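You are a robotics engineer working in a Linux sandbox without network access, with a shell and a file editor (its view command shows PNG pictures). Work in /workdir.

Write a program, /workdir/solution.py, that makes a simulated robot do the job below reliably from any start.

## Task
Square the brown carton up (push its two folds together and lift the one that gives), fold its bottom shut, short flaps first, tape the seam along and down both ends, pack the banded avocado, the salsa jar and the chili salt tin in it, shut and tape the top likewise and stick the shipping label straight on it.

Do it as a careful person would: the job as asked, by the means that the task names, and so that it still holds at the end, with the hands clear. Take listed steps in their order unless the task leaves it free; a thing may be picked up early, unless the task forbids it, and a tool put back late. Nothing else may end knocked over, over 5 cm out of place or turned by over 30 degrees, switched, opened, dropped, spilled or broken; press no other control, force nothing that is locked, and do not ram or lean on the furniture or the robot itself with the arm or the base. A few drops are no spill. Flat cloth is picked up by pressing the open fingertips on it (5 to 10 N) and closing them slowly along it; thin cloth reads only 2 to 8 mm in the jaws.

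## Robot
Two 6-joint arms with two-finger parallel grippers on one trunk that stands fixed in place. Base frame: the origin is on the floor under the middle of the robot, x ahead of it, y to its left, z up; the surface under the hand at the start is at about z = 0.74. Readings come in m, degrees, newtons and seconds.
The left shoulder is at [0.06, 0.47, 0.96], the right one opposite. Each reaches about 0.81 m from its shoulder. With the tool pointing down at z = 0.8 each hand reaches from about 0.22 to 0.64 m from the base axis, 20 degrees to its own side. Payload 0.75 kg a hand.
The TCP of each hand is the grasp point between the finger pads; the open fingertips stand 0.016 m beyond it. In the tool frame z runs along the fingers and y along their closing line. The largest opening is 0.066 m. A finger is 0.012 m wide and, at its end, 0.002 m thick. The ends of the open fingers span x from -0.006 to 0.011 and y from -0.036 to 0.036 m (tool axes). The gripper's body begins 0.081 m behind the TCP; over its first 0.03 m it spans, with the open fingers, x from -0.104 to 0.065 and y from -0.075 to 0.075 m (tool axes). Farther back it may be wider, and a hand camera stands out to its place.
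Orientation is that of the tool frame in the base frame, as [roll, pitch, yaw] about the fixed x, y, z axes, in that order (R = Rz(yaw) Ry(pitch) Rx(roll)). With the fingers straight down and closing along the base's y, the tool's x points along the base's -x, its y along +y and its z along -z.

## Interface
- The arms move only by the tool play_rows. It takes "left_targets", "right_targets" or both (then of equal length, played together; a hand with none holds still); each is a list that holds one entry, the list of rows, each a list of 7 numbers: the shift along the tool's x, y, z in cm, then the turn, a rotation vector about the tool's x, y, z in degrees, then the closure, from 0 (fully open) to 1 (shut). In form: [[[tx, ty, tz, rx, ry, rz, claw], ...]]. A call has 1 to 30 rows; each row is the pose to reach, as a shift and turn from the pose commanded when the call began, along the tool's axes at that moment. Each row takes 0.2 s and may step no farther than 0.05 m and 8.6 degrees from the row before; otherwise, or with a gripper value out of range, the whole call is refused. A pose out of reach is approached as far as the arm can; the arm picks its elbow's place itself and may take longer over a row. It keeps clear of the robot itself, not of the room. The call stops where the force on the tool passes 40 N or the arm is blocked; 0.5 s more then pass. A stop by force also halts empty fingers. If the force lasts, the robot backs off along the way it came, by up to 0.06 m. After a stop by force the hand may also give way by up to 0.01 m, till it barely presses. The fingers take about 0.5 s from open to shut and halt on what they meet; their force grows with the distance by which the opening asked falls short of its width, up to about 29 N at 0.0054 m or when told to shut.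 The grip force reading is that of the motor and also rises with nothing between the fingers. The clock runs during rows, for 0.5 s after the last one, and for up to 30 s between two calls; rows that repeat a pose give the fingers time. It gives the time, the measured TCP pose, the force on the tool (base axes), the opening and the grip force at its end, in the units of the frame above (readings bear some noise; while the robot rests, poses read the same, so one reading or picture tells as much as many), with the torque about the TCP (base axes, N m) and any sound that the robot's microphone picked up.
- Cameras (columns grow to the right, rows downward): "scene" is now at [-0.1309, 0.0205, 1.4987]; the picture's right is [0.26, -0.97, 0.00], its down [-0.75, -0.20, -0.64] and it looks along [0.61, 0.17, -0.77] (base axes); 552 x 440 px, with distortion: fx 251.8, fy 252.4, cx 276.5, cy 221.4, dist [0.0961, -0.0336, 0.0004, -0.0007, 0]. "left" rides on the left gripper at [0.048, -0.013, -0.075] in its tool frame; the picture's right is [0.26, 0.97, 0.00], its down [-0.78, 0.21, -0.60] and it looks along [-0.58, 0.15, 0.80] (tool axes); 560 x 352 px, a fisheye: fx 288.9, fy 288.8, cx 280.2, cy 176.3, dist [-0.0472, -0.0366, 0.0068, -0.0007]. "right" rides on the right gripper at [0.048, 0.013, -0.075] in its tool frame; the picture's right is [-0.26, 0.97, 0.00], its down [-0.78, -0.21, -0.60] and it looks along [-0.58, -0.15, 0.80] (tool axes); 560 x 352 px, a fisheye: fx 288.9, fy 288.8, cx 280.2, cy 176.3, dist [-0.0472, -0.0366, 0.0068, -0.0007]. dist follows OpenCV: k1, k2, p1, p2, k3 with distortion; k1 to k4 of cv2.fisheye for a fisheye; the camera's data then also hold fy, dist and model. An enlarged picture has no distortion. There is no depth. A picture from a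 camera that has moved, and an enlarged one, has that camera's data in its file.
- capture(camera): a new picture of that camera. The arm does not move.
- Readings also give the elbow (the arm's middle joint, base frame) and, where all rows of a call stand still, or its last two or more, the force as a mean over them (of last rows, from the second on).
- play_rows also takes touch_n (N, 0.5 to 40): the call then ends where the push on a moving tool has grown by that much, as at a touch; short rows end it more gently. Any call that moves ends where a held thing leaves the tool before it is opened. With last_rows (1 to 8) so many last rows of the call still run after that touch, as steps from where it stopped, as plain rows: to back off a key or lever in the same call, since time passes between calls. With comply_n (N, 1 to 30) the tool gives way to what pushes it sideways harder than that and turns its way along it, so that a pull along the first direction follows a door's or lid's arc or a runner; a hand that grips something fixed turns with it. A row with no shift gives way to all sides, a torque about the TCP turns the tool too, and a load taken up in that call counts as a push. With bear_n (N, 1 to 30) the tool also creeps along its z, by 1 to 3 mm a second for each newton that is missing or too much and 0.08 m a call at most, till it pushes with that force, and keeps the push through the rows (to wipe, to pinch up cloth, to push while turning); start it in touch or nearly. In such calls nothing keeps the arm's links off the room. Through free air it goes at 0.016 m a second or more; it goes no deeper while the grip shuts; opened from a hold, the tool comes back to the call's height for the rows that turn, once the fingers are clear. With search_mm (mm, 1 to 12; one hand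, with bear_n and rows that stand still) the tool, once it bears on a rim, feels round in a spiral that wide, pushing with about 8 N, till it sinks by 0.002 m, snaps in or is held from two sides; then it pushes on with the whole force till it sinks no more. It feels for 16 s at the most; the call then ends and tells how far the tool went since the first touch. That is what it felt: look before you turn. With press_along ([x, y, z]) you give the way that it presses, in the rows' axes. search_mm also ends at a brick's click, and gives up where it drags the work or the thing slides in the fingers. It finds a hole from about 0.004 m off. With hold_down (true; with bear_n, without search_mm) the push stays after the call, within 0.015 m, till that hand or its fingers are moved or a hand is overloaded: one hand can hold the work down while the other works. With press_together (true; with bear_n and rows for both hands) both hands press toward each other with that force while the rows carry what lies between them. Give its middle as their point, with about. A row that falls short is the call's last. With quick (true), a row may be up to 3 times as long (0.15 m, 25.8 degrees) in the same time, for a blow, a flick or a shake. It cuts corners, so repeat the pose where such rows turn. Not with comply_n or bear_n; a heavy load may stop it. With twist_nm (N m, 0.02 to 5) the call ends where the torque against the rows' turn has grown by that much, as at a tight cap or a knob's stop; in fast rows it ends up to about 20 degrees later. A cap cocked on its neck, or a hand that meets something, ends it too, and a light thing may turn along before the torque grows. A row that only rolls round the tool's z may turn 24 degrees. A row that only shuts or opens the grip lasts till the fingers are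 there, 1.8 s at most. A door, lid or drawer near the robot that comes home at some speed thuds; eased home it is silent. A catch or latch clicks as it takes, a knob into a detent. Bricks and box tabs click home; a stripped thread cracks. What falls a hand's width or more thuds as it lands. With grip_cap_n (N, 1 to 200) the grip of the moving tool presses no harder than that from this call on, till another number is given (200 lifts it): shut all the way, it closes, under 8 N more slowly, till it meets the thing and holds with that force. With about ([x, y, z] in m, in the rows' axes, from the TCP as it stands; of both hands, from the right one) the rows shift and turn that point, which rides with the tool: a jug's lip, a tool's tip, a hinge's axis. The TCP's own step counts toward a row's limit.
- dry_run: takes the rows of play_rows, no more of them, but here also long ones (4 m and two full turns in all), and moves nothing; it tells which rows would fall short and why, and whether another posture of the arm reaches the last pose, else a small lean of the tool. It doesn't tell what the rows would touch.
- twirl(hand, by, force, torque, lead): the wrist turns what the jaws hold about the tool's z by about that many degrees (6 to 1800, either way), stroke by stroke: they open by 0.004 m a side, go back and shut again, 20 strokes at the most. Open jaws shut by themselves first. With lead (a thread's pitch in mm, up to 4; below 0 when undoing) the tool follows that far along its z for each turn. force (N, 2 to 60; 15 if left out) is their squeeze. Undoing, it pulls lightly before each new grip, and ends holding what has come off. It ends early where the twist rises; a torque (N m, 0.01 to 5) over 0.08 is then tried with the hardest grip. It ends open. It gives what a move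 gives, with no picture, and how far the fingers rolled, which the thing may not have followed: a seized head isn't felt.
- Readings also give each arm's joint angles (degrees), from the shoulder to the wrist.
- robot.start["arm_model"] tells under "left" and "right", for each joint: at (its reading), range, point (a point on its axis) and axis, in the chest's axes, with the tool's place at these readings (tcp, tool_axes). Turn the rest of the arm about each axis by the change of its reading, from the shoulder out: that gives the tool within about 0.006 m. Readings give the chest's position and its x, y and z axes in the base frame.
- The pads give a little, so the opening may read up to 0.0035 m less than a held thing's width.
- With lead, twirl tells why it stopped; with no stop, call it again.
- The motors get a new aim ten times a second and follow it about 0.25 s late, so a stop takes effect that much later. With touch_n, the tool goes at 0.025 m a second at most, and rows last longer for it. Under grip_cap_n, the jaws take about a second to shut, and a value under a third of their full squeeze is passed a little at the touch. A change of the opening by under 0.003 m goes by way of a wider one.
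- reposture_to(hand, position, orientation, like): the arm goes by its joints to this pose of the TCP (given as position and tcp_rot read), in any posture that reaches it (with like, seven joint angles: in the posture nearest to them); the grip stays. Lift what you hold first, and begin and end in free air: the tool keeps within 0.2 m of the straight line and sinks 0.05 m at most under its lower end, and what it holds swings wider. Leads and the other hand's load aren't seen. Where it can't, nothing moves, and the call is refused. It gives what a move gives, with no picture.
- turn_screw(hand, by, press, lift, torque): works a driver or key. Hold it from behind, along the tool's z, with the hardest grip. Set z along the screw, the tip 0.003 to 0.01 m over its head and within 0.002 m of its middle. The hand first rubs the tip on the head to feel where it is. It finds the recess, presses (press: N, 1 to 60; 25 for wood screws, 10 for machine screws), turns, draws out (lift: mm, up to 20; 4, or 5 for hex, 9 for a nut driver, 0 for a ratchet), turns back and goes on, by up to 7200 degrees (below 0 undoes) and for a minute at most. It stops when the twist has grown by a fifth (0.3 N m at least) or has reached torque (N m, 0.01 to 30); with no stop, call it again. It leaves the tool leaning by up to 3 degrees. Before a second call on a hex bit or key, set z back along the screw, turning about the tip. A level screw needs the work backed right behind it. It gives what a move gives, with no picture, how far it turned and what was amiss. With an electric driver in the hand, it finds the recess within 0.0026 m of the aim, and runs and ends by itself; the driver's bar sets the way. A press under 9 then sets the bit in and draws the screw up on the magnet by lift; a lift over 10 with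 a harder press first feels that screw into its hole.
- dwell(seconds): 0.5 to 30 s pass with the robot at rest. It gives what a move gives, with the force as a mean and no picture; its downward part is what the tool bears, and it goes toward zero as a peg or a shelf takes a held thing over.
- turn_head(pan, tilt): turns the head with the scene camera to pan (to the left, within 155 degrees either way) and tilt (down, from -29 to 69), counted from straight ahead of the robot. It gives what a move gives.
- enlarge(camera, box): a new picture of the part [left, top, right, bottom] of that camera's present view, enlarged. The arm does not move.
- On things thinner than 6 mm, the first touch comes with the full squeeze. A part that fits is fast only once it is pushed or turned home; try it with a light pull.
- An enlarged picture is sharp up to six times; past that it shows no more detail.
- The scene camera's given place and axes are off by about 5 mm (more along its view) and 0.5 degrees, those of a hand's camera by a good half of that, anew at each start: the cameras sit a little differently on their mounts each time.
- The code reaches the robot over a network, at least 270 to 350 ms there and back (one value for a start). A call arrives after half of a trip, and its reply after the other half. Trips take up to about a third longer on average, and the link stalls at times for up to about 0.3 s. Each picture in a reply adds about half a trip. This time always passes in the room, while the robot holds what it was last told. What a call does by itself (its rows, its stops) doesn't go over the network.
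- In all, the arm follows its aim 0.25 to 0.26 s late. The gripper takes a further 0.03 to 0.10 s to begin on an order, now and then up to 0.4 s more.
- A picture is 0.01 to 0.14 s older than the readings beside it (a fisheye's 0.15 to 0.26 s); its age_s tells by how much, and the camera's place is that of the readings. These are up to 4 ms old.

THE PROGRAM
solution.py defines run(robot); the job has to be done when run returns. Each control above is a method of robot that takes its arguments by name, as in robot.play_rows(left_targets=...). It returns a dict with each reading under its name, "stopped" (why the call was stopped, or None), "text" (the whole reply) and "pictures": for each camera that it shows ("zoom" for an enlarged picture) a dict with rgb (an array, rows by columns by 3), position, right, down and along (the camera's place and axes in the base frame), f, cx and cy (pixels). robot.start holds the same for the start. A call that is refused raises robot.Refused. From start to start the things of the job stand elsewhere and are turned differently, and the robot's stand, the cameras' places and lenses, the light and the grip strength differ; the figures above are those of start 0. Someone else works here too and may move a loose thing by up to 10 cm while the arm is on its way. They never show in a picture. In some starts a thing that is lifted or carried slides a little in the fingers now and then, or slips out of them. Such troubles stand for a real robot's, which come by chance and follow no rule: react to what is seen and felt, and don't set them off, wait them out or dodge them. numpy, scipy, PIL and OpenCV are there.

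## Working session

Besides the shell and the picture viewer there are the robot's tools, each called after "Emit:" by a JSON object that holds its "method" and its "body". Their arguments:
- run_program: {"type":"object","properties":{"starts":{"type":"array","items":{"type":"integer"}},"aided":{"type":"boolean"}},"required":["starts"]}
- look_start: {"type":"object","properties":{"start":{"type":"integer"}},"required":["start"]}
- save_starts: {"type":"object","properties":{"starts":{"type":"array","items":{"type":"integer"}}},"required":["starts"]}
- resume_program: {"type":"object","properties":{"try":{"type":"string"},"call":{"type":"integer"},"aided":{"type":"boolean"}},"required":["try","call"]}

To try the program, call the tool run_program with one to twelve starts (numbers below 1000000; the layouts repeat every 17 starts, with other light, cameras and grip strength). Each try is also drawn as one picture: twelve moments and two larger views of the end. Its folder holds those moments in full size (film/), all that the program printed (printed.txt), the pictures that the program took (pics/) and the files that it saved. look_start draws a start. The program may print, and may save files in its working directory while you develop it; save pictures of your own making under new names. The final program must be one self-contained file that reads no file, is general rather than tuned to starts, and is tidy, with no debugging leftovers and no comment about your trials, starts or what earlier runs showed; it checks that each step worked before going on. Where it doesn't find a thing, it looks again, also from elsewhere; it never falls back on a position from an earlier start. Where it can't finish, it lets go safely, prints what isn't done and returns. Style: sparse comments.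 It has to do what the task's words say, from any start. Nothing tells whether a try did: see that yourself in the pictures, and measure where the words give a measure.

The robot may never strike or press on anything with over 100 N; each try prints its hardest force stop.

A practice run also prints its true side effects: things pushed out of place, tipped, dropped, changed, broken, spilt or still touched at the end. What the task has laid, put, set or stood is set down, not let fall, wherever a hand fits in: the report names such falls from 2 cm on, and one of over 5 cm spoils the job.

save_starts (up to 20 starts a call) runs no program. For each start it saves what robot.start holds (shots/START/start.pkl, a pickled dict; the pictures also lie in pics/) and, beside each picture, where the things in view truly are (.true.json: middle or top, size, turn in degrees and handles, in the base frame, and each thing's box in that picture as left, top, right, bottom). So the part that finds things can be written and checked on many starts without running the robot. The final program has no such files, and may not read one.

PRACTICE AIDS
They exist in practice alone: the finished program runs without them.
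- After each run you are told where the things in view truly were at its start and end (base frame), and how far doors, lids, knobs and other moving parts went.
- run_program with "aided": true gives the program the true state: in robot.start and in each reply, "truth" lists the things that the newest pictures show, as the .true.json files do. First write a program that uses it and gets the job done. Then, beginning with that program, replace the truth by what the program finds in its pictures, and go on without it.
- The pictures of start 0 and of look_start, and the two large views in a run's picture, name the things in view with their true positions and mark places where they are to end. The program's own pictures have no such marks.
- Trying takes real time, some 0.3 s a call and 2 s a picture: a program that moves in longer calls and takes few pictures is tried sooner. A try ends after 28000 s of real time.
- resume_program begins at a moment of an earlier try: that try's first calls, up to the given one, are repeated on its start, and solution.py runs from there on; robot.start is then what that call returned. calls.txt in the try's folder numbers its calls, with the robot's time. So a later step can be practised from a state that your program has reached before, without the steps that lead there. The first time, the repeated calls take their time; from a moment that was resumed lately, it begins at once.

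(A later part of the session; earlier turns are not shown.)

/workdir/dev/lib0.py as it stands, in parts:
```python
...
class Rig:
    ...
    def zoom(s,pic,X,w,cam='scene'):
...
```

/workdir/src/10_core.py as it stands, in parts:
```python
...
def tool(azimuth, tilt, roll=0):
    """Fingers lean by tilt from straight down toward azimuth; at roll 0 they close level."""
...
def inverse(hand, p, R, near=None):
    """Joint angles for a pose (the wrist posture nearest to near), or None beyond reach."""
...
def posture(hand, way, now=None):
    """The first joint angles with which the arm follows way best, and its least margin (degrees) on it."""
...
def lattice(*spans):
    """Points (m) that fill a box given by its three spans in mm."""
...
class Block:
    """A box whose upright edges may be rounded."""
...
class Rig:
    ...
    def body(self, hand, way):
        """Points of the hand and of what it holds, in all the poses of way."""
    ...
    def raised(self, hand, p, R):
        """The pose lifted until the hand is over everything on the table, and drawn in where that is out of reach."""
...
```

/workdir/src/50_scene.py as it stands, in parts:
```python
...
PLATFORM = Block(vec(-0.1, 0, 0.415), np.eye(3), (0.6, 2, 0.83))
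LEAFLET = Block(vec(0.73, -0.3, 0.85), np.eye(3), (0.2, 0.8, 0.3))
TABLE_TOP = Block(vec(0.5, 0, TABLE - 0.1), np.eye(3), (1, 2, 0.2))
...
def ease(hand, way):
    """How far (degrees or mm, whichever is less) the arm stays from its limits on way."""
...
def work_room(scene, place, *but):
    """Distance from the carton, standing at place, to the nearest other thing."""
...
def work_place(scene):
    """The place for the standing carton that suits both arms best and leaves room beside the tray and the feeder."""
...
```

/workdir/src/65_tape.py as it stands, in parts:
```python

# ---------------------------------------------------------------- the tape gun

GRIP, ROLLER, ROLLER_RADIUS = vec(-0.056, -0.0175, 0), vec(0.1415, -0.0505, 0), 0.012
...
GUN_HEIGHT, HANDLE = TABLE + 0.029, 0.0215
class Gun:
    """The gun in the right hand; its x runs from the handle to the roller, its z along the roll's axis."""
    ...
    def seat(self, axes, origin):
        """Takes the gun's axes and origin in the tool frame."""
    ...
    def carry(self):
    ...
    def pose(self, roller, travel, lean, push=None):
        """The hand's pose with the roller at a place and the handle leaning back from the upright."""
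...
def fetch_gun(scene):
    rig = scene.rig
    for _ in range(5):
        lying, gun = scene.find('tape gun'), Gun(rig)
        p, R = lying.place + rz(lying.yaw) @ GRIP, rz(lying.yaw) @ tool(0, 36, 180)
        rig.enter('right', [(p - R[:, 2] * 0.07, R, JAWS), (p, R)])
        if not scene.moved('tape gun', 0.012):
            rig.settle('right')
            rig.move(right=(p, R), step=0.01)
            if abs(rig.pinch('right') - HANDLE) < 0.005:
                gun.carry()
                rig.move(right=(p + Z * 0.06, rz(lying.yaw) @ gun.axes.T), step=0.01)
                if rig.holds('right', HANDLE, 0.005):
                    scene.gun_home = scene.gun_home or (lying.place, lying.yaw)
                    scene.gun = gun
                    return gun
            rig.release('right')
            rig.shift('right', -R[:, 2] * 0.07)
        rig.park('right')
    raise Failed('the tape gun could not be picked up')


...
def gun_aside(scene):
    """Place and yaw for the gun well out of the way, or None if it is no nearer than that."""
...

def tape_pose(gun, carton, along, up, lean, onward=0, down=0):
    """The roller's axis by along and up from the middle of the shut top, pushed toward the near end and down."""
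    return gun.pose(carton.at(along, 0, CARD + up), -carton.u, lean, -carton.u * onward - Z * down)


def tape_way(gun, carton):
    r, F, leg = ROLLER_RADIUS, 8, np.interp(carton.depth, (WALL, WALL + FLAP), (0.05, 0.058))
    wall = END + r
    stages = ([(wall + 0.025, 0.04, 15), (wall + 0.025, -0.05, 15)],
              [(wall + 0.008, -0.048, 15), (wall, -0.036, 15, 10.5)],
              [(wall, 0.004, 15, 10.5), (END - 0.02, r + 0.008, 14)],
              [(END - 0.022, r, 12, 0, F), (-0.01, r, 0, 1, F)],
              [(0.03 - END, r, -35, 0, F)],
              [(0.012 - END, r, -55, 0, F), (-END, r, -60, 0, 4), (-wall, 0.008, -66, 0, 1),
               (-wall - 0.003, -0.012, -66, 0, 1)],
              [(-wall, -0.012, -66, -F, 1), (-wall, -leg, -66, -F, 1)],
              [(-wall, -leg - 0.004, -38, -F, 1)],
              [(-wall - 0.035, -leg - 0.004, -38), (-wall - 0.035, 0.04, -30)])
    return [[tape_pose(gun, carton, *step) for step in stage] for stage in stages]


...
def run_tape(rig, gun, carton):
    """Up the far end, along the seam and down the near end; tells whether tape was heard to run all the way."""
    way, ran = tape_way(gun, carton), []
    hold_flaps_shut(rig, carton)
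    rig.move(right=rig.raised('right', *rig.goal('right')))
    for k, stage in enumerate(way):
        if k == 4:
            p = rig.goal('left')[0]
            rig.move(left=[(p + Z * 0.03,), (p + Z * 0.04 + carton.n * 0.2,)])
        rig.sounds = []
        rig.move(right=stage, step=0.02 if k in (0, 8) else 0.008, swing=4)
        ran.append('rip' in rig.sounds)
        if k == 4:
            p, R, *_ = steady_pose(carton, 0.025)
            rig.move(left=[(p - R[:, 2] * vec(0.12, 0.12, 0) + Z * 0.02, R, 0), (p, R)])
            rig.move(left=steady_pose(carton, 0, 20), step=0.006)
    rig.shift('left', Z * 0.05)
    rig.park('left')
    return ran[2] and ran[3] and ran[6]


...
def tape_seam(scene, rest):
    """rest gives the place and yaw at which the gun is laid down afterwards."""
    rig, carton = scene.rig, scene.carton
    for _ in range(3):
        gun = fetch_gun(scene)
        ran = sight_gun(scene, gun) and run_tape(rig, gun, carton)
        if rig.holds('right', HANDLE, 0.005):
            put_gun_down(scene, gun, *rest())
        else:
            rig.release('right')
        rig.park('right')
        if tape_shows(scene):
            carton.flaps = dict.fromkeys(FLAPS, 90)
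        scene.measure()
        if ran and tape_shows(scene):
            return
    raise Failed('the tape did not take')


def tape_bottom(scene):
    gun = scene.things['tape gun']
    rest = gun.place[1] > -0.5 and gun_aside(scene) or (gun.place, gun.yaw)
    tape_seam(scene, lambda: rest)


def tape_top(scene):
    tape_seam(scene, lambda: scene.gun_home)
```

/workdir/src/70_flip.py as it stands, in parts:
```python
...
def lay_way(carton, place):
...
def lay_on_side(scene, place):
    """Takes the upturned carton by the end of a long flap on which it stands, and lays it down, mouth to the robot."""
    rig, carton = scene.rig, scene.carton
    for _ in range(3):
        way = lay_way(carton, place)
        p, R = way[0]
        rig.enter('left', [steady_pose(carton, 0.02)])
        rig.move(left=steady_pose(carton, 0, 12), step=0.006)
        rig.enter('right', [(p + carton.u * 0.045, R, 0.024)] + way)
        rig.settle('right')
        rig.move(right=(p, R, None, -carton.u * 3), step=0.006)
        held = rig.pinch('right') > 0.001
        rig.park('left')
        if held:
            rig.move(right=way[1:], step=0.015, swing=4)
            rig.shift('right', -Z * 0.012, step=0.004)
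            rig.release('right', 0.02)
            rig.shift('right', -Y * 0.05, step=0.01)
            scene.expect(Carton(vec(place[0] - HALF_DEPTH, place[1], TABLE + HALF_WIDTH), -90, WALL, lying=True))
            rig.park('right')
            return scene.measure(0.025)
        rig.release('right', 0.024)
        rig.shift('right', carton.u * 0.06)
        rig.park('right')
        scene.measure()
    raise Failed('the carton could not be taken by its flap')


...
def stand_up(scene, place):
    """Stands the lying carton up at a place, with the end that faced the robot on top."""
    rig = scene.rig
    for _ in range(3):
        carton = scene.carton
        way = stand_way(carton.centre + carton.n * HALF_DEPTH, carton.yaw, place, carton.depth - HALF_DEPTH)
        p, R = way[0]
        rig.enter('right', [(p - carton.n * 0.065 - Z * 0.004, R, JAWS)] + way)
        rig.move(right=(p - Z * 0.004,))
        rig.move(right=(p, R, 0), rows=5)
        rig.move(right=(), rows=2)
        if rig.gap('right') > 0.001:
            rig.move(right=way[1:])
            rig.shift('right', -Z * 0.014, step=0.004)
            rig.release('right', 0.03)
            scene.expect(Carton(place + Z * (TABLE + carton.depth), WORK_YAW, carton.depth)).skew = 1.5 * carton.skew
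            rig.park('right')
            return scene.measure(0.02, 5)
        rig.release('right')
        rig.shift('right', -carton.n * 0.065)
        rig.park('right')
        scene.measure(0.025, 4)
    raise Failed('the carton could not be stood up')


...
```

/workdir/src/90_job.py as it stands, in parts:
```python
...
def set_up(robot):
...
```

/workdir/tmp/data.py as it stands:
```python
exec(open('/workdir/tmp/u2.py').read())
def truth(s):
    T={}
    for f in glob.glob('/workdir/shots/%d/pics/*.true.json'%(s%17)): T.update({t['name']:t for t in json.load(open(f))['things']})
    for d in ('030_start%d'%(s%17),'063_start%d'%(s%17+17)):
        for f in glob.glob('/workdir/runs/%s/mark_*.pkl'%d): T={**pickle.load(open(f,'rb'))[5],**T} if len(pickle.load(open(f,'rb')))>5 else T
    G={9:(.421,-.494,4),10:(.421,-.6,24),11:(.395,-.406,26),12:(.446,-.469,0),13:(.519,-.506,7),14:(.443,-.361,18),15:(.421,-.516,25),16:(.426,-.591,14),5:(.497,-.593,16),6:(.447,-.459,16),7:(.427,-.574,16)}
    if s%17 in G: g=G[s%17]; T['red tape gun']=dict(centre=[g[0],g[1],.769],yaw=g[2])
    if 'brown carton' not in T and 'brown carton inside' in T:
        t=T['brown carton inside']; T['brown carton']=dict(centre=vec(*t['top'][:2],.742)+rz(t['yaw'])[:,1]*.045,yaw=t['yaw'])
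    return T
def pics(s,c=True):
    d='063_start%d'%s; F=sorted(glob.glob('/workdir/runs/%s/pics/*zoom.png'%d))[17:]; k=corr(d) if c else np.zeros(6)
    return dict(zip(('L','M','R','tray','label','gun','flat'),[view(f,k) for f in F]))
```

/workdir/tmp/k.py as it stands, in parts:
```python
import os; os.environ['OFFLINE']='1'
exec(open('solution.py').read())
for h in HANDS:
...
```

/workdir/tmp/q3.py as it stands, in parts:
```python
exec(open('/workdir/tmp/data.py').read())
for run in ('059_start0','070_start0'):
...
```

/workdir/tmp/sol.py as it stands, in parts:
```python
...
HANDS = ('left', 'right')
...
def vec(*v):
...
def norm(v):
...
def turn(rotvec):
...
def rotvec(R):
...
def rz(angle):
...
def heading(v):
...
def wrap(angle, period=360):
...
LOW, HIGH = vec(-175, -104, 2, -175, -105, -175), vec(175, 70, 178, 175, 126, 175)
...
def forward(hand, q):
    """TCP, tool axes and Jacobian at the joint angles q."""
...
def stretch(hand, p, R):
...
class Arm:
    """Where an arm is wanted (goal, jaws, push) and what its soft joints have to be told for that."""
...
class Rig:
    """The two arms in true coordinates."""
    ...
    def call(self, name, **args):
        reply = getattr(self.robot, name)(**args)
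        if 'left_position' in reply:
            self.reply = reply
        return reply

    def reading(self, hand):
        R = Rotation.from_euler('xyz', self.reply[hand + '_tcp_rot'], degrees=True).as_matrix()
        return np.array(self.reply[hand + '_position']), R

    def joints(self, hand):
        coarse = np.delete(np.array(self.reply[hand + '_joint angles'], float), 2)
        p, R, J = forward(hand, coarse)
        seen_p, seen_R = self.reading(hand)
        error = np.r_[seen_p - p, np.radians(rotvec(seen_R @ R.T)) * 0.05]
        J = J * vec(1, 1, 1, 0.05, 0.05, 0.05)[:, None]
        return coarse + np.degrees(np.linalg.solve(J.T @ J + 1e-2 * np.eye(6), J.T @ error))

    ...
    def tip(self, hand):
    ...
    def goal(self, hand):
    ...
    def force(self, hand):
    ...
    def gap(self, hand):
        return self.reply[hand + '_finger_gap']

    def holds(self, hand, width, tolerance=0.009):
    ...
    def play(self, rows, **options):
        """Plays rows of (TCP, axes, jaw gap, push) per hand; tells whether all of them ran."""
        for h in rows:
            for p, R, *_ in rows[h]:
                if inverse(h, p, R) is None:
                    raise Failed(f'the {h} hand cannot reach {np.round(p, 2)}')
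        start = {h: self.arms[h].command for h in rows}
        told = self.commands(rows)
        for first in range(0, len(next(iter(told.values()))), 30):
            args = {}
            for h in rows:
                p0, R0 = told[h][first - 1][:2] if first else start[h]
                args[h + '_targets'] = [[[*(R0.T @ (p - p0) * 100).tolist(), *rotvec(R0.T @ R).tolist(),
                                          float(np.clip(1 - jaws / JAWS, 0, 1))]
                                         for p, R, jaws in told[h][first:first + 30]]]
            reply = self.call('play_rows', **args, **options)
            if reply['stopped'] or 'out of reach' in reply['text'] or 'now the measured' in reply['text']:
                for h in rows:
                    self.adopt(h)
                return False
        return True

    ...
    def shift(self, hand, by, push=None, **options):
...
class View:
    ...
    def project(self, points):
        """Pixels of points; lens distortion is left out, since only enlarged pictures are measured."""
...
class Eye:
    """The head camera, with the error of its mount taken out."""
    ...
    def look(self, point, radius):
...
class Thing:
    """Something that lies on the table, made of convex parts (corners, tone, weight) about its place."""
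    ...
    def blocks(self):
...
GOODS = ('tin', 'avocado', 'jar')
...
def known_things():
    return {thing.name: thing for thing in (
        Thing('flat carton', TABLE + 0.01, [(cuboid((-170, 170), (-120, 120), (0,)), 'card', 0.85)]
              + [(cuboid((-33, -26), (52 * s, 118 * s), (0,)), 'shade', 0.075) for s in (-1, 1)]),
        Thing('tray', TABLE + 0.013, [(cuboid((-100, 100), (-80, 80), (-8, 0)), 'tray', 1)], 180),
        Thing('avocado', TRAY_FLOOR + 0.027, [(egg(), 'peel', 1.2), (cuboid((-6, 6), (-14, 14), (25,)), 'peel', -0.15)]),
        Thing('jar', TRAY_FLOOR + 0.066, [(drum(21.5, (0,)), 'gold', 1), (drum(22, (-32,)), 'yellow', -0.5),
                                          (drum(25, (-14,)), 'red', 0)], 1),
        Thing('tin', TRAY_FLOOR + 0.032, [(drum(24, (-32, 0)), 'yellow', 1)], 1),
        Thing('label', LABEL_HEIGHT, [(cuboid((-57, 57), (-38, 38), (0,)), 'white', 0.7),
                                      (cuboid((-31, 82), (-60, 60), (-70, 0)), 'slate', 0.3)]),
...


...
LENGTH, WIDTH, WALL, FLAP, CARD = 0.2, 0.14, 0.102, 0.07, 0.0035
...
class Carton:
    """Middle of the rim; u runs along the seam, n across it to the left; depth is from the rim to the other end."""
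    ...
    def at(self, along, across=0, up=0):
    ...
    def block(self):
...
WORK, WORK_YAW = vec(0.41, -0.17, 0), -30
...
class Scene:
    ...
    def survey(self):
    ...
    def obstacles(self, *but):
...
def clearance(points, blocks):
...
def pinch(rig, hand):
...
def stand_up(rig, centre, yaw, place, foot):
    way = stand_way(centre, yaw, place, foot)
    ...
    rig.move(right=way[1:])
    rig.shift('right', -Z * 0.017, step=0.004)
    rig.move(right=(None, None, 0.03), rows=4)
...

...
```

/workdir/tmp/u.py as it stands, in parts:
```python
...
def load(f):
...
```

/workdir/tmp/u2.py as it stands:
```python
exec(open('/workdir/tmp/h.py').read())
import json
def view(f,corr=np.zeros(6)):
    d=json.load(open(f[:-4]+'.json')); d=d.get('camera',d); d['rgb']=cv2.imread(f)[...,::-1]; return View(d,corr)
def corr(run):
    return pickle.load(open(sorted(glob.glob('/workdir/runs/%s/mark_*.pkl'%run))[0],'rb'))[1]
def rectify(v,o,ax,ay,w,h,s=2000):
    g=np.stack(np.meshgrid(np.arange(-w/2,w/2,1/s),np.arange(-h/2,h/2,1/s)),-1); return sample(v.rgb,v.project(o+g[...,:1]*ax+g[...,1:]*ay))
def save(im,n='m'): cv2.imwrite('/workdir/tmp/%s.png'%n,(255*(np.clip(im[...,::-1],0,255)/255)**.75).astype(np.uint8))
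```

```bash
cd /workdir; python3 - <<'E'
p='src/65_tape.py'; s=open(p).read()
s=s.replace("""            if abs(rig.pinch('right') - HANDLE) < 0.005:
""","""            rig.pinch('right')
            if rig.holds('right', HANDLE, 0.005):
""")
s=s.replace("*rest())","*rest)").replace("rest gives the place","rest is the place")
s=s.replace("""    rest = gun.place[1] > -0.5 and gun_aside(scene) or (gun.place, gun.yaw)
    tape_seam(scene, lambda: rest)
""","""    tape_seam(scene, gun.place[1] > -0.5 and gun_aside(scene) or (gun.place, gun.yaw))
""").replace("lambda: scene.gun_home","scene.gun_home")
open(p,'w').write(s)
p='src/70_flip.py'; s=open(p).read()
s=s.replace("-Z * 0.014, step=0.004)","-Z * 0.017, step=0.004)").replace("-90, WALL, lying=True))","-90, WALL + 0.001, lying=True))")
open(p,'w').write(s)
E
cat > src/dev.py <<'E'

# ================= development only
import pickle, os, copy, time, traceback
np.set_printoptions(precision=4,suppress=True,linewidth=170)
LOG=open('log.txt','w') if os.environ.get('OFFLINE') is None else None
def fm(v,n=0,k=1): return '('+','.join('%.*f'%(n,x*k) for x in v)+')'
def mm(v): return fm(v,0,1000)
def log(*a): print(*a,file=LOG,flush=True)
DRY=False; TRUTH={}; MEM={}; NCALL=[0]; SC=[None]; PICS=True
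_call=Rig.call
def call(self,name,**args):
    r=_call(self,name,**args); NCALL[0]+=1
    if 'truth' in r:
        [TRUTH.pop(k) for k in list(TRUTH) if 'carton' in k]; TRUTH.update({t['name']:t for t in r['truth']})
    t=[l[:150] for l in r['text'].split('\n') if l.strip() and not l.startswith(('left_','right_','time','chest','head','right joints','left joints')) and 'truth' not in l and not l.startswith('stops so far')]
    if t and name not in('enlarge','capture'): log('   #%d'%NCALL[0],*t[:3])
    if 'left_position' in r: pickle.dump((name,args,{k:v for k,v in r.items() if k not in('pictures',)},{h:(a.q,a.aim,a.drag,a.trim,a.push,a.offset,a.goal) for h,a in self.arms.items()},NCALL[0]),open('hist.pkl','ab'))
    return r
Rig.call=call
def smark(name,sc,**extra):
    rig,eye=sc.rig,sc.eye
    st={k:v for k,v in rig.__dict__.items() if k!='robot'}; st['reply']={k:v for k,v in rig.reply.items() if k!='pictures'}; st['arms']={h:dict(a.__dict__) for h,a in rig.arms.items()}
    pickle.dump((st,eye.correction,eye.whole,[],NCALL[0],dict(TRUTH)),open('mark_%s.pkl'%name,'wb'))
    extra.update(work=sc.work,gun_home=sc.gun_home,gun=sc.gun and (sc.gun.axes,sc.gun.origin))
    pickle.dump((sc.wood,{n:(t.place,t.yaw,t.height) for n,t in sc.things.items()},sc.carton and sc.carton.__dict__,extra),open('scene_%s.pkl'%name,'wb'))
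    log('MARK',name,'call',NCALL[0],'t %.0f'%rig.reply['time_s'],time.strftime('%H:%M:%S'))
def sresume(robot,run,name):
    st,corr,whole,more,n,T=pickle.load(open('/workdir/runs/%s/mark_%s.pkl'%(run,name),'rb'))
    rig=Rig.__new__(Rig); A={h:Arm(h) for h in HANDS}
    for h in HANDS: A[h].__dict__.update(st['arms'][h])
    rig.robot=robot; rig.sounds=[]; rig.side=-.68; rig.__dict__.update(st); rig.arms=A; eye=Eye.__new__(Eye); eye.rig=rig; eye.correction=corr; eye.whole=whole; NCALL[0]=n; TRUTH.update(T)
    f='/workdir/runs/%s/scene_%s.pkl'%(run,name)
    if not os.path.exists(f): sc=Scene(rig,eye); sc.survey(); return sc
    sc=Scene.__new__(Scene); sc.rig,sc.eye,sc.things,sc.carton=rig,eye,known_things(),None
    sc.wood,T,C,extra=pickle.load(open(f,'rb')); MEM.update(extra); sc.work,sc.gun_home,sc.gun=extra.get('work'),extra.get('gun_home'),None
    if extra.get('gun'): sc.gun=Gun(rig); sc.gun.seat(*extra['gun'])
    for n,t in sc.things.items(): t.place,t.yaw,t.height=T[n]
    if C: sc.carton=Carton(0,0,0); sc.carton.__dict__.update(C)
    SC[0]=sc
    return sc
def tr(n): return TRUTH.get(n)
def angles():
    s=''
    for n,t in TRUTH.items():
        if n=='brown carton': s='C%s y%.0f t%.0f'%(mm(t['centre']),t['yaw'],t['tilt'])+s
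        elif n.endswith('wall'):
            if 'w=' not in s: s+=' w=%.0f'%(180-t['now'] if 'back' in n else t['now'])
        elif n.endswith('flap') and abs(t['now'])>1.5: s+=' %s%s=%.0f'%(n.split()[2][0].replace('b','k'),n.split()[3][0],t['now'])
    return s
def brief(rig,tag='',hands=HANDS):
    log(tag,*[h[0]+mm(rig.tip(h))+'e'+mm(rig.pose(h)[0]-rig.goal(h)[0])+'F'+fm(rig.force(h)) for h in hands],angles())
def away(rig):
    rig.call('turn_head',pan=-100,tilt=-25); rig.call('capture',camera='scene')
def shot(eye,name,p,r=0.15):
    if DRY: return
    v=eye.look(np.array(p,float),r); cv2.imwrite('s_%s.png'%name,(255*(v.rgb[...,::-1]/255)**.75).astype(np.uint8)); return v
def handshot(rig,h,name):
    p=rig.call('capture',camera=h)['pictures'][h]; cv2.imwrite('s_%s.png'%name,p['rgb'][...,::-1]); return p
def guntrue(R0):
    t=tr('red tape gun'); c=vec(*t['centre']); h=vec(*t['handles'][0])-c
    def f(v):
        R=turn(v)@R0
        return np.r_[(R@vec(-0.093,-0.0175,0)-h)*1000,np.degrees(np.arccos(min(1,R[2,2])))-t['tilt'],v*.05]
    return c,turn(least_squares(f,np.zeros(3)).x)@R0
def gunlog(rig,gun,tag,k=None):
    p,R=rig.pose('right'); RG=R@gun.axes; x=(); f=(lambda P:mm(P)) if k is None else (lambda P:mm((P-k.centre-Z*CARD)@np.c_[k.u,k.n,Z]))
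    if tr('red tape gun') and not DRY:
        c,Rt=guntrue(RG); x=('true',f(c+Rt@ROLLER),'dR',fm(rotvec(RG.T@Rt)),'grip',mm(Rt.T@(p-c)))
    log(tag,'goal',f(rig.goal('right')[0]+rig.goal('right')[1]@gun.roller),'est',f(p+R@gun.roller),*x,'F',fm(rig.force('right')),'g%.1f'%(rig.gap('right')*1000),angles())
TN={'tray':'goods tray','avocado':'banded avocado','jar':'salsa jar','tin':'chili salt tin','label':'shipping label','tape gun':'red tape gun','flat carton':'brown carton'}
def klog(k):
    l,r=tr('brown carton left wall'),tr('brown carton right wall'); e=''
    if l and r and not DRY:
        l,r=vec(*l['centre']),vec(*r['centre']); e='err%s y%+.1f'%(mm((k.centre-(rz(k.yaw)@turn(X*90*k.lying))[:,2]*.051-(l+r)/2)[:2]),wrap(k.yaw-heading(r-l),180))
    log('  carton',mm(k.centre),'y%.1f s%.1f'%(k.yaw,k.skew),fm(list(k.flaps.values())),'%.2f'%k.score,e,'|',angles().partition(' t')[2][2:])
def glog(tag,n,k=None):
    t=tr(TN[n]); log('  ',tag,n,'none' if not t else (mm(vec(*t['centre']) if k is None else (vec(*t['centre'])-k.centre*vec(1,1,0))@rz(k.yaw)),'y%.0f t%.0f'%(t['yaw'],t['tilt'])))
E
cat > dev/aid.py <<'E'
def after(owner,name,f):
    get=(lambda:globals()[name]) if owner is None else (lambda:getattr(owner,name)); old=get()
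    def new(*a,**k):
        r=old(*a,**k); f(r,*a,**k); return r
    new.__name__=name
    if owner is None: globals()[name]=new
    else: setattr(owner,name,new)
def lf(r,sc,name,near,reach):
    t=sc.things[name]; T=tr(TN[name]); e=''
    if r and T and not DRY:
        y=T['yaw']+90*(name=='label'); e='err'+mm(t.place[:2]-vec(*T['centre'][:2])-rz(y)[:2,0]*{'avocado':-.0055,'flat carton':.07}.get(name,0))+' y%+.0f'%wrap(t.yaw-y,t.period)
    log('  look',name,*((mm(t.place),'y%.0f'%t.yaw,'%.2f'%t.score,e) if r else ('NO',)))
after(Scene,'look_for',lf)
after(Carton,'fit',lambda r,k,*a:klog(k))
after(Gun,'fit',lambda r,g,*a:gunlog(g.rig,g,'  gunfit %.2f'%r))
after(None,'plan_squaring',lambda r,*a:log('  plan %.0f'%r[0],r[1] is not None and mm(r[1]),r[2]))
after(None,'lift_fold',lambda r,rig,f,y,A,*a:brief(rig,'  lift%d'%A[-1]))
after(Rig,'feel',lambda r,rig,h,*a,**k:brief(rig,'  feel %s'%r,[h]))
after(Rig,'pinch',lambda r,rig,h:brief(rig,'  pinch %.1f'%(1000*r),[h]))
after(Rig,'release',lambda r,rig,h,*a:brief(rig,'  release',[h]))
for n in('overbend','start_short_flap','fold_short_flaps','fold_long_flap','hold_flaps_shut','slide_carton','stroke'): after(None,n,lambda r,rig,*a,n=n:brief(rig,'  '+n))
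for n in('run_tape','tape_shows','pick_up','lower','sight_gun','open_flat','take_label'): after(None,n,lambda r,*a,n=n:log('  '+n,r))
after(None,'lower_into_carton',lambda r,sc,n,*a:glog('in',n,sc.carton))
_move=Rig.move
def move(self,*a,**k):
    r=_move(self,*a,**k)
    if k.get('swing')==4 and SC[0] and SC[0].gun: gunlog(self,SC[0].gun,'   t',SC[0].carton)
    return r
Rig.move=move
NAMES=[s.__name__ for _,s in STEPS]
def job(robot,res=None,upto=None):
    sc=None
    try:
        if res: sc=sresume(robot,*res); first=NAMES.index(res[1])+1 if res[1] in NAMES else 0
        else: sc=set_up(robot); first=0; log([a.offset.round(1) for a in sc.rig.arms.values()],sc.eye.correction,sc.rig.side); smark('cal',sc)
        SC[0]=sc
        for i,n in list(enumerate(NAMES))[first:]:
            MEM['step']=n; globals()[n](sc)
            if PICS: shot(sc.eye,'%d'%i,sc.carton.block().centre,.17)
            smark(n,sc)
            if n==upto: break
        else: log('ALL DONE'); return sc
    except Exception as e:
        log('FAILED',MEM.get('step'),repr(e),'' if isinstance(e,Failed) else traceback.format_exc())
        if sc: shot(sc.eye,'fail',vec(.42,-.17,.8),.3); brief(sc.rig)
    if sc: away(sc.rig)
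    return sc
E
cat > dev/t.py <<'E'
def run(robot): job(robot)
E
cat > mk.sh <<'E'
#!/bin/bash
cd /workdir; cat src/[0-9]*.py src/dev.py dev/aid.py > tmp/sol.py; cat tmp/sol.py ${1:-dev/t.py} > solution.py; python3 -m py_compile solution.py && python3 -m pyflakes solution.py 2>/dev/null | grep -v redefinition | head
E
cat > dry.py <<'E'
"kinematic dry run of the job on a fake layout: dry.py layout [v]"
import os,sys,shutil,glob,json; S=int(sys.argv[1]); D='/tmp/dry%d'%S; shutil.rmtree(D,ignore_errors=True); os.makedirs(D); src=open('/workdir/solution.py').read(); os.chdir(D)
exec(compile(src,'/workdir/solution.py','exec'))
d=open('/workdir/tmp/data.py').read(); exec(d[d.index('def truth'):d.index('def pics')]); T0=truth(S)
class Robot:
    class Refused(Exception): pass
    start=pickle.load(open('/workdir/shots/%d/start.pkl'%S,'rb'))
def fake(self,name,**a):
    r=dict(self.reply); r.update(stopped=None,text=''); r.pop('truth',None); NCALL[0]+=1; self.sounds.append('rip')
    for h in HANDS:
        arm=self.arms[h]; T=a.get(h+'_targets')
        if T:
            last=np.zeros(7)
            for t in np.array(T[0]):
                if norm(t[:3]-last[:3])>5 or norm(rotvec(turn(last[3:6]).T@turn(t[3:6])))>8.6: log('!! STEP',h,NCALL[0],t-last)
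                last=t
        if T or a.get('hand')==h:
            q=arm.q-arm.offset; p,R,_=forward(h,q)
            r[h+'_position']=p; r[h+'_tcp_rot']=Rotation.from_matrix(R).as_euler('xyz',degrees=True); r[h+'_joint angles']=np.insert(q,2,0); r[h+'_finger_gap']=max(arm.jaws,.003)
    self.reply=r
    return dict(r,pictures={'scene':None})
NEAR={}
def where():
    f=sys._getframe(); n=[]
    while f:
        if f.f_code.co_filename.endswith('solution.py') and f.f_code.co_name not in('new','move','play','<lambda>','job','run','shift','follow','<module>'): n.append(f.f_code.co_name)
        f=f.f_back
    return '<'.join(n[:3])
def note(k,v,lim):
    if v<lim: k=(MEM.get('step'),)+k; NEAR[k]=min(NEAR.get(k,(99,)),(round(v),where()))
_told=Arm.told
def told(self,q,push):
    r=_told(self,q,push); sc=SC[0]
    if sc:
        h=self.hand; p,R,_=forward(h,q); w=where(); P=sc.rig.body(h,[(p,R,self.jaws)]); c=r+self.offset
        note((h,'range'),min((c-LOW).min(),(HIGH-c).min()),3); note((h,'stretch'),1000*(.6-stretch(h,p,R)),3)
        for n,t in sc.things.items():
            if t.place is None or n=='flat carton' or n=='tape gun' and h=='right' and(sc.gun or 'gun' in w) or n in GOODS and any(x in w for x in('pick_up','lower','let_go','relay')) or n=='label' and 'label' in MEM['step']: continue
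            note((h,n),1000*clearance(P,t.blocks()),5)
        for n,b in zip(('platform','leaflet','wall'),sc.obstacles('carton')[-3:]): note((h,n),1000*clearance(P,[b]),5)
        if sc.carton and ('swing' in w or 'sight' in w): note((h,'carton'),1000*clearance(P,[sc.carton.block()]),5)
        o='left' if h=='right' else 'right'; A=sc.rig.arms[o]
        if norm(A.goal[0]-p)<.4: note((h,'other'),1000*cKDTree(P).query(sc.rig.body(o,[(*A.goal,A.jaws)]))[0].min(),12)
    return r
from scipy.spatial import cKDTree
Arm.told=told
def look_for(self,name,near,reach):
    t=self.things[name]
    if t.place is None: T=T0[TN[name]]; t.yaw=T['yaw']+90*(name=='label'); t.place=vec(*T['centre'][:2],t.height)+rz(t.yaw)[:,0]*{'avocado':-.0055,'flat carton':.07}.get(name,0)
    return not(name=='label' and reach<.05)
def kfit(k,*a): k.score=1; k.flaps={n:a for n,a in k.flaps.items()}
def search(t,*a): t.score=1; t.yaw=WORK_YAW
def feel(self,h,way,force,most,step=0): self.shift(h,way*.012,self.arms[h].push+way*force); return True
Scene.look_for=look_for; Carton.fit=kfit; Thing.search=search; wood_tone=lambda v:np.zeros(3); Rig.holds=lambda *a,**k:True; Eye.look=lambda *a:None
calibrate=lambda *a:None; Gun.fit=lambda *a:1; tape_shows=lambda *a:True
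Scene.table_end=lambda s:-[.735,.765,.735,.685,.765,.765,.765,.765,.78,.78,.845,.735,.78,.83,.685,.83,.815][S%17]
DRY=True; Rig.call=fake; Rig.feel=feel
t0=time.time(); run(Robot())
print(S,'calls',NCALL[0],'%.0fs'%(time.time()-t0),*[l.rstrip() for l in open('log.txt') if '!!' in l or 'FAILED' in l or 'plan' in l or len(sys.argv)>2 or l.startswith('  File')][:60],sep=' | ')
for k,v in NEAR.items(): print('    ',*k,*v)
E
./mk.sh; python3 dry.py 0
```

```text
0 | calls | 111 | 11s |   plan 8 (440,-110,750) -0.03 |   plan 18 (364,-135,750) 0.03 | FAILED tape_bottom Failed('the right hand cannot work at [ 0.44 -0.38  1.09]')
     square_up right leaflet -24 commands<swing<enter
     square_up right platform -2 commands<put_gun_down<place_flat
     fold_bottom left other 3 commands<fold_long_flap<fold_first_long_flap
     tape_bottom right platform 3 commands<fetch_gun<tape_seam
```

```bash
cd /workdir; cat > tmp/r1.py <<'E'
exec(open('/workdir/tmp/data.py').read())
for s in range(17):
    T=truth(s); print(s,[(n,t.get('centre'),t.get('size'),t.get('yaw')) for n,t in T.items() if n not in TN.values() and 'carton' not in n and 'feeder' not in n and 'tray' not in n])
class R: pass
rig=Rig.__new__(Rig); rig.arms={h:Arm(h) for h in HANDS}; g=Gun(rig); g.carry()
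for z in(.912,.843):
  for y in (-.16,-.22):
    k=Carton(vec(.41,y,z),-30,z-.74); rig.ceiling=z+.06; W=sum(tape_way(g,k),[])
    show=g.pose(k.at(0.104,-0.16)*vec(1,1,0)+Z*.89,rz(k.yaw+140)[:,0],0); up=rig.raised('right',*show[:2])
    print(z,y,ease('right',W),ease('right',[show]),ease('right',[up]),ease('right',[up,show]+W))
    q=posture('right',W)[0]
    for w in [up,show]+W: q=inverse('right',*w[:2],q); print('   ',mm(w[0]),'%.3f'%stretch('right',*w[:2]),fm(q) if q is not None else None) if y==-.16 and z>.9 else 0
E
cat tmp/h.py; python3 tmp/r1.py
```

```text
import pickle,sys,glob
exec(open('/workdir/tmp/off.py').read())
def hist(run):
    f=open('/workdir/runs/%s/hist.pkl'%run,'rb'); H=[]
    while 1:
        try: H.append(pickle.load(f))
        except EOFError: return H
0 []
1 [('linen caddy', [0.537, 0.52, 0.764], [0.326, 0.31, 0.048], -90.0), ('caddy knob', [0.395, 0.737, 0.761], [0.023, 0.023, 0.027], -90.0)]
2 []
3 []
4 [('linen caddy', [0.537, 0.52, 0.764], [0.326, 0.31, 0.048], -90.0), ('caddy knob', [0.395, 0.737, 0.761], [0.023, 0.023, 0.027], -90.0)]
5 [('caddy knob', [0.445, 0.737, 0.761], [0.023, 0.023, 0.027], -90.0), ('linen caddy', [0.587, 0.52, 0.764], [0.326, 0.31, 0.048], -90.0)]
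6 [('linen caddy', [0.537, 0.62, 0.764], [0.326, 0.31, 0.048], -90.0)]
7 [('linen caddy', [0.537, 0.52, 0.764], [0.326, 0.31, 0.048], -90.0), ('caddy knob', [0.395, 0.737, 0.761], [0.023, 0.023, 0.027], -90.0)]
8 [('linen caddy', [0.537, 0.57, 0.764], [0.326, 0.31, 0.048], -90.0)]
9 []
10 []
11 []
12 []
13 []
14 []
15 []
16 []
0.912 -0.16 -20.223154272095645 60.0 56.402377992509884 -20.223154272095645
    (436,-380,1196) 0.474 (10,-15,88,6,70,-10)
    (436,-380,1088) 0.389 (10,-18,111,8,49,-13)
    (606,-267,1138) 0.620 None
    (606,-267,1048) 0.577 (8,37,46,38,82,-47)
    (591,-259,1050) 0.566 (9,33,53,38,80,-47)
    (584,-255,1062) 0.566 (10,31,53,38,80,-46)
    (584,-255,1102) 0.585 (10,34,41,37,88,-40)
    (554,-237,1119) 0.570 (13,26,51,36,84,-40)
    (547,-233,1114) 0.560 (14,23,56,34,81,-41)
    (432,-167,1125) 0.489 (32,2,84,19,61,-32)
    (274,-76,1108) 0.439 (77,-3,98,-46,60,20)
    (210,-38,1068) 0.438 (93,9,99,-66,73,35)
    (189,-27,1055) 0.443 (97,13,97,-70,78,37)
    (168,-14,1034) 0.450 (101,19,95,-73,82,39)
    (165,-13,1014) 0.446 (101,21,96,-73,82,42)
    (168,-14,1014) 0.444 (101,21,97,-73,81,42)
    (168,-14,968) 0.434 (101,26,100,-75,79,49)
    (230,-50,1029) 0.411 (86,4,106,-56,58,39)
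    (199,-33,1029) 0.426 (91,7,102,-56,62,41)
    (221,-45,1143) 0.480 (85,0,86,-41,70,21)
0.912 -0.22 -15.77585776777035 60.0 54.089349558809076 -15.77585776777035
0.843 -0.16 13.531657834313759 60.0 60.0 13.531657834313759
0.843 -0.22 18.236936307422514 60.0 60.0 18.236936307422514
```

```bash
cd /workdir; cat > tmp/r2.py <<'E'
exec(open('/workdir/tmp/data.py').read())
ims=[]
for s in (17,19,22,28,30,31):
    d='%s_start%d'%('063' if s<26 else '072',s); F=sorted(glob.glob('/workdir/runs/%s/pics/*zoom.png'%d)); v=view(F[16],corr(d)); im=np.ascontiguousarray(v.rgb)
    for x in (.2,.62):
        P=v.project(lattice((x*1000,)*2,(-800,400),(740,740))).astype(int)
        for p in P: cv2.circle(im,tuple(map(int,p)),1,(255,0,0),-1)
    for y in (-.6,-.3,0):
        P=v.project(lattice((200,800),(y*1000,)*2,(740,740))).astype(int)
        for p in P: cv2.circle(im,tuple(map(int,p)),1,(0,0,255),-1)
    ims.append(cv2.resize(im,(500,400)))
save(np.vstack([np.hstack(ims[:3]),np.hstack(ims[3:])]))
E
python3 tmp/r2.py
```

```text
(no output)
```

View /workdir/tmp/m.png

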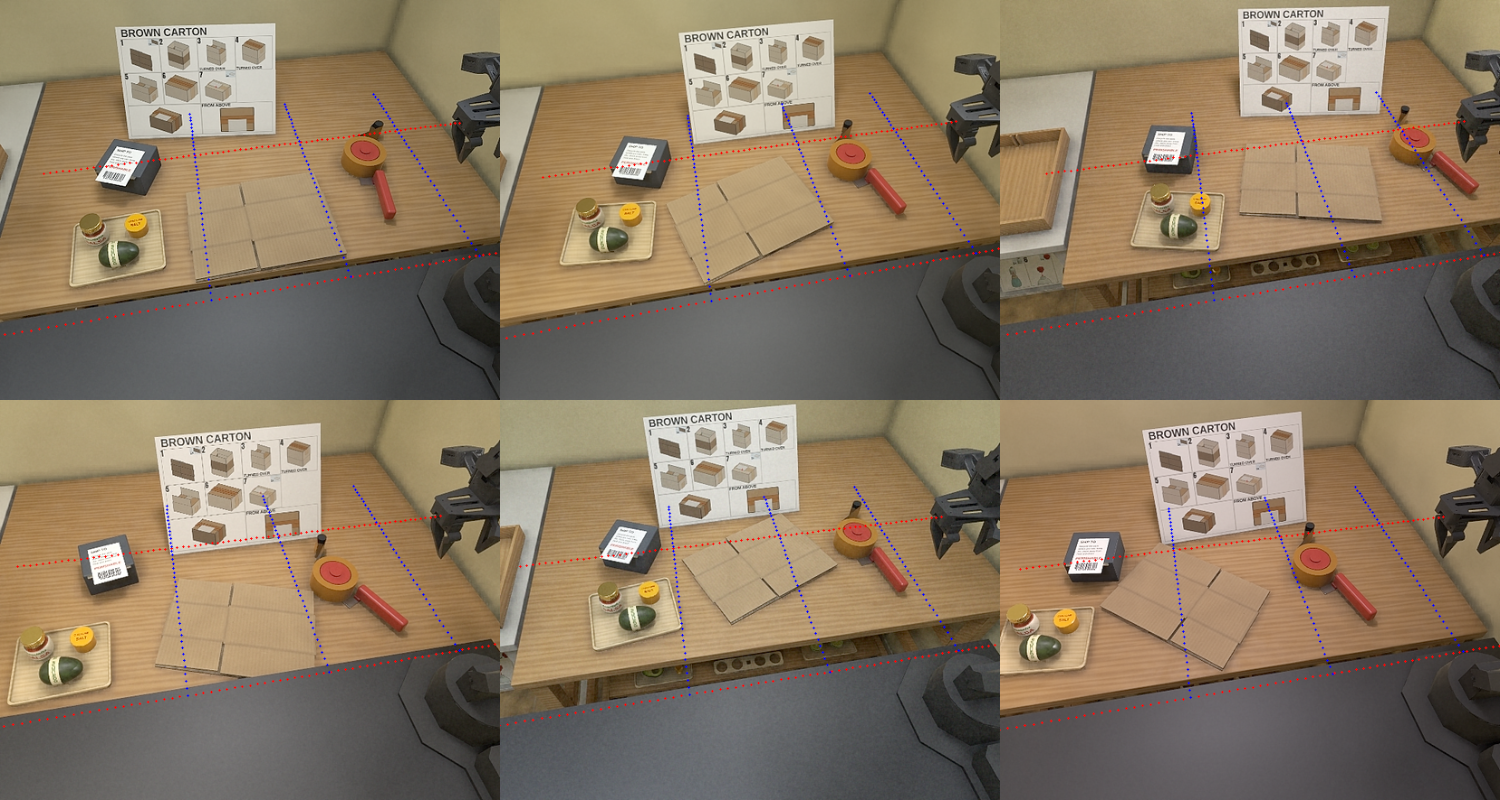

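```bash
cd /workdir; python3 - <<'E'
p='src/50_scene.py'; s=open(p).read()
s=s.replace("LEAFLET = Block(vec(0.73, -0.3, 0.85), np.eye(3), (0.2, 0.8, 0.3))","LEAFLET = Block(vec(0.78, -0.2, 0.83), turn(Y * 25), (0.2, 0.7, 0.34))")
open(p,'w').write(s)
p='src/65_tape.py'; s=open(p).read()
s=s.replace("stages = ([(wall + 0.025, 0.04, 15), (wall + 0.025, -0.05, 15)],","stages = ([(wall + 0.025, -0.05, 15, 0, 0, -0.11), (wall + 0.025, -0.05, 15)],")
s=s.replace("def tape_pose(gun, carton, along, up, lean, onward=0, down=0):","def tape_pose(gun, carton, along, up, lean, onward=0, down=0, across=0):").replace("carton.at(along, 0, CARD + up), -carton.u","carton.at(along, across, CARD + up), -carton.u")
s=s.replace("    rig.move(right=rig.raised('right', *rig.goal('right')))\n","")
open(p,'w').write(s)
E
./mk.sh; time (seq 0 16 | xargs -P2 -n1 sh -c 'python3 dry.py $0 > tmp/dry_$0.txt 2>&1'); for i in $(seq 0 16); do cat tmp/dry_$i.txt; done | cut -c1-260
```

```text
0 | calls | 147 | 12s |   plan 8 (440,-110,750) -0.03 |   plan 18 (364,-135,750) 0.03 | FAILED turn_over Failed('the right hand cannot work at [ 0.49 -0.29  0.77]')
     square_up right platform -2 commands<put_gun_down<place_flat
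     fold_bottom left other 3 commands<fold_long_flap<fold_first_long_flap
     tape_bottom right platform -2 commands<put_gun_down<tape_seam
1 | calls | 74 | 9s |   plan -1 (370,-290,750) -0.03 |   plan 12 (380,-270,750) -0.03 |   plan 12 (380,-270,750) -0.03 | FAILED fold_bottom Failed('the left hand cannot work at [ 0.31 -0.16  0.97]')
     square_up right platform -2 commands<put_gun_down<place_flat
2 | calls | 139 | 11s |   plan -3 (450,-120,750) 0.03 |   plan 12 (401,-112,750) 0 | FAILED turn_over Failed('the right hand cannot work at [ 0.49 -0.29  0.77]')
     square_up right leaflet -7 commands<fetch_gun<place_flat
     square_up right platform -2 commands<put_gun_down<place_flat
     fold_bottom left other 3 commands<fold_long_flap<fold_first_long_flap
     tape_bottom right platform -2 commands<put_gun_down<tape_seam
3 | calls | 89 | 5s |   plan 10 (390,-70,750) -0.03 |   plan 10 (390,-70,750) -0.03 | FAILED tape_bottom Failed('the right hand cannot work at [ 0.4  -0.41  0.83]')
     fold_bottom left other 3 commands<fold_long_flap<fold_first_long_flap
4 | calls | 131 | 9s |   plan 10 (410,-240,750) 0.03 |   plan 10 (410,-240,750) 0.03 | FAILED turn_over Failed('the right hand cannot work at [ 0.49 -0.29  0.77]')
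     fold_bottom left other 3 commands<fold_long_flap<fold_first_long_flap
     tape_bottom right platform -5 commands<put_gun_down<tape_seam
     tape_bottom right carton -10 commands<swing<enter
5 | calls | 147 | 21s |   plan 4 (380,-250,750) -0.03 |   plan 4 (380,-250,750) -0.03 |   plan 4 (380,-250,750) -0.03 | FAILED turn_over Failed('the right hand cannot work at [ 0.49 -0.32  0.77]')
     square_up right platform -2 commands<put_gun_down<place_flat
     fold_bottom left other 3 commands<fold_long_flap<fold_first_long_flap
     tape_bottom right platform -2 commands<put_gun_down<tape_seam
6 | calls | 131 | 6s |   plan 10 (380,-180,750) 0 |   plan 10 (380,-180,750) 0 | FAILED turn_over Failed('the right hand cannot work at [ 0.49 -0.29  0.77]')
     fold_bottom left other 3 commands<fold_long_flap<fold_first_long_flap
     tape_bottom right platform -2 commands<put_gun_down<tape_seam
7 | calls | 131 | 16s |   plan 10 (350,-280,750) -0.03 |   plan 10 (350,-280,750) -0.03 | FAILED turn_over Failed('the right hand cannot work at [ 0.49 -0.3   0.77]')
     fold_bottom left other 3 commands<fold_long_flap<fold_first_long_flap
     tape_bottom right platform -7 commands<put_gun_down<tape_seam
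8 | calls | 148 | 22s |   plan -4 (360,-250,750) 0.03 |   plan 9 (380,-270,750) -0.03 |   plan 9 (380,-270,750) -0.03 | FAILED turn_over Failed('the right hand cannot work at [ 0.49 -0.29  0.77]')
     square_up right leaflet 2 commands<fetch_gun<place_flat
     square_up right platform -2 commands<put_gun_down<place_flat
     fold_bottom left other 3 commands<fold_long_flap<fold_first_long_flap
     tape_bottom right platform -2 commands<put_gun_down<tape_seam
9 | calls | 140 | 16s |   plan -1 (360,-250,750) -0.03 |   plan 13 (391,-263,750) -0.03 | FAILED turn_over Failed('the right hand cannot work at [ 0.49 -0.31  0.77]')
     square_up right platform -9 commands<fetch_gun<place_flat
     fold_bottom left other 3 commands<fold_long_flap<fold_first_long_flap
     tape_bottom right platform -2 commands<put_gun_down<tape_seam
10 | calls | 130 | 11s |   plan 11 (360,-260,750) -0.03 |   plan 11 (360,-260,750) -0.03 | FAILED turn_over Failed('the right hand cannot work at [ 0.49 -0.29  0.77]')
     fold_bottom left other 3 commands<fold_long_flap<fold_first_long_flap
     tape_bottom right platform -2 commands<put_gun_down<tape_seam
11 | calls | 147 | 17s |   plan 7 (380,-120,750) -0.03 |   plan 12 (390,-170,750) -0.03 |   plan 12 (390,-170,750) -0.03 | FAILED turn_over Failed('the right hand cannot work at [ 0.49 -0.29  0.77]')
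     square_up right platform -12 commands<fetch_gun<place_flat
     fold_bottom left other 3 commands<fold_long_flap<fold_first_long_flap
     tape_bottom right platform -2 commands<put_gun_down<tape_seam
12 | calls | 6 | 8s |   plan -4 (410,-220,750) -0.03 | FAILED square_up Failed('the right hand cannot work at [ 0.35 -0.49  0.83]')
13 | calls | 148 | 21s |   plan -1 (400,-270,750) -0.03 |   plan 9 (440,-220,750) 0 |   plan 9 (440,-220,750) 0 | FAILED turn_over Failed('the right hand cannot work at [ 0.49 -0.29  0.77]')
     square_up right leaflet -37 commands<fetch_gun<place_flat
     square_up right platform -2 commands<put_gun_down<place_flat
     fold_bottom left other 3 commands<fold_long_flap<fold_first_long_flap
     tape_bottom right platform -2 commands<put_gun_down<tape_seam
14 | calls | 6 | 12s |   plan -20 False 0 | FAILED square_up Failed('the right hand cannot work at [ 0.36 -0.41  0.83]')
15 | calls | 147 | 24s |   plan -9 (350,-250,750) -0.03 |   plan 9 (370,-270,750) -0.03 |   plan 9 (370,-270,750) -0.03 | FAILED turn_over Failed('the right hand cannot work at [ 0.49 -0.29  0.77]')
     square_up right platform -2 commands<put_gun_down<place_flat
     fold_bottom left other 3 commands<fold_long_flap<fold_first_long_flap
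     tape_bottom right platform -2 commands<put_gun_down<tape_seam
16 | calls | 147 | 22s |   plan 6 (360,-270,750) -0.03 |   plan 6 (360,-270,750) -0.03 |   plan 6 (360,-270,750) -0.03 | FAILED turn_over Failed('the right hand cannot work at [ 0.49 -0.29  0.77]')
     square_up right platform -2 commands<fetch_gun<place_flat
     fold_bottom left other 3 commands<fold_long_flap<fold_first_long_flap
     tape_bottom right platform -2 commands<put_gun_down<tape_seam
real	2m9.959s
user	3m57.806s
sys	0m1.033s
```

```bash
cd /workdir; sed -i 's/^PLATFORM = .*/PLATFORM = Block(vec(-0.11, 0, 0.415), np.eye(3), (0.6, 2, 0.83))/' src/50_scene.py; ./mk.sh; cat > tmp/r1.py <<'E'
exec(open('/workdir/tmp/p2.py').read().split("if __name__")[0])
from scipy.spatial import cKDTree
rig=Rig.__new__(Rig); rig.arms={h:Arm(h) for h in HANDS}; rig.ceiling=.93
def det(h,way):
    W=[rig.raised(h,*way[0][:2])]+way; q,m=posture(h,W); print(' margin %.0f'%m)
    for w in W: q=inverse(h,*w[:2],q); print('   ',mm(w[0]),'%.3f'%stretch(h,*w[:2]),fm(q) if q is not None else None)
k=Carton(vec(.41,-.16,.912),-30,.172); way=lay_way(k,vec(.41,-.18,0)); p,R=way[0]; det('right',[(p+k.u*.045,R)]+way)
rig.ceiling=.84
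for s in range(17):
    sc=fake(s); sc.rig=rig; rig.side=-.8; g=sc.things['tape gun']; p,R=g.place+rz(g.yaw)@GRIP,rz(g.yaw)@tool(0,36,180); way=[(p-R[:,2]*.07,R),(p,R)]
    q,m=posture('right',[rig.raised('right',*way[0])]+way); print(s,mm(g.place),g.yaw,'%.0f'%m,fm(q),fm(inverse('right',p,R,q)),mm(work_place(sc)),'%.3f'%work_room(sc,work_place(sc),'tape gun'))
E
python3 tmp/r1.py
```

```text
 margin -4
    (491,-289,964) 0.595 (10,57,33,44,130,-123)
    (491,-289,774) 0.589 (10,73,38,36,114,-139)
    (452,-267,774) 0.556 (13,64,58,36,104,-144)
    (449,-272,796) 0.554 (13,61,59,34,107,-140)
    (405,-292,815) 0.480 (8,46,86,39,93,-132)
    (354,-296,844) 0.406 (6,34,107,47,85,-119)
    (313,-284,879) 0.357 (5,26,119,55,86,-100)
    (299,-270,895) 0.335 (6,25,124,62,88,-88)
    (308,-270,901) 0.355 (5,30,119,63,96,-76)
    (323,-270,897) 0.378 (5,38,114,65,103,-64)
0 (467,-441,769) -10.0 25 (14,-9,150,-71,15,-89) (10,20,145,-148,23,-13) (410,-160,0) 0.091
1 (432,-532,769) 11.0 26 (-36,-8,150,66,28,76) (-29,20,145,122,26,21) (410,-220,0) 0.040
2 (472,-421,769) 12.0 17 (-4,-8,149,69,10,99) (-1,21,143,158,21,10) (410,-160,0) 0.091
3 (491,-370,769) 11.0 -111 (11,-4,145,-176,-3,-5) (11,23,138,-1,-17,-180) (410,-160,0) 0.091
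4 (436,-556,769) 8.0 28 (-39,-6,148,66,28,76) (-32,21,144,120,26,23) (410,-160,0) 0.091
5 (497,-593,769) 16 42 (-40,8,128,57,36,78) (-34,28,124,85,27,52) (410,-190,0) 0.039
6 (447,-459,769) 16 25 (-19,-9,151,70,21,82) (-13,20,146,136,25,17) (410,-160,0) 0.075
7 (427,-574,769) 16 35 (-47,-1,142,59,38,69) (-39,22,139,97,29,33) (410,-170,0) 0.031
8 (465,-489,769) 8.0 27 (-19,-8,149,71,16,88) (-14,21,143,144,22,16) (410,-160,0) 0.045
9 (421,-494,769) 4 18 (-21,-17,158,70,15,90) (-16,18,153,155,28,7) (410,-180,0) 0.034
10 (421,-600,769) 24 44 (-54,6,132,52,47,64) (-46,25,131,76,35,41) (410,-160,0) 0.042
11 (395,-406,769) 26 17 (-17,-17,158,67,26,79) (-8,18,154,138,30,9) (410,-160,0) 0.091
12 (446,-469,769) 0 -34 (-5,-14,155,-128,-4,-56) (-4,19,150,-6,-25,-178) (410,-160,0) 0.039
13 (519,-506,769) 7 38 (-18,1,138,64,16,96) (-14,25,132,131,17,30) (410,-160,0) 0.042
14 (443,-361,769) 18 -0 (8,-11,153,65,6,107) (10,20,147,168,23,5) (410,-160,0) 0.091
15 (421,-516,769) 25 32 (-41,-3,144,59,39,67) (-33,21,142,98,30,29) (410,-160,0) 0.039
16 (426,-591,769) 14 36 (-50,-0,141,59,38,69) (-42,23,138,95,29,34) (410,-160,0) 0.048
```

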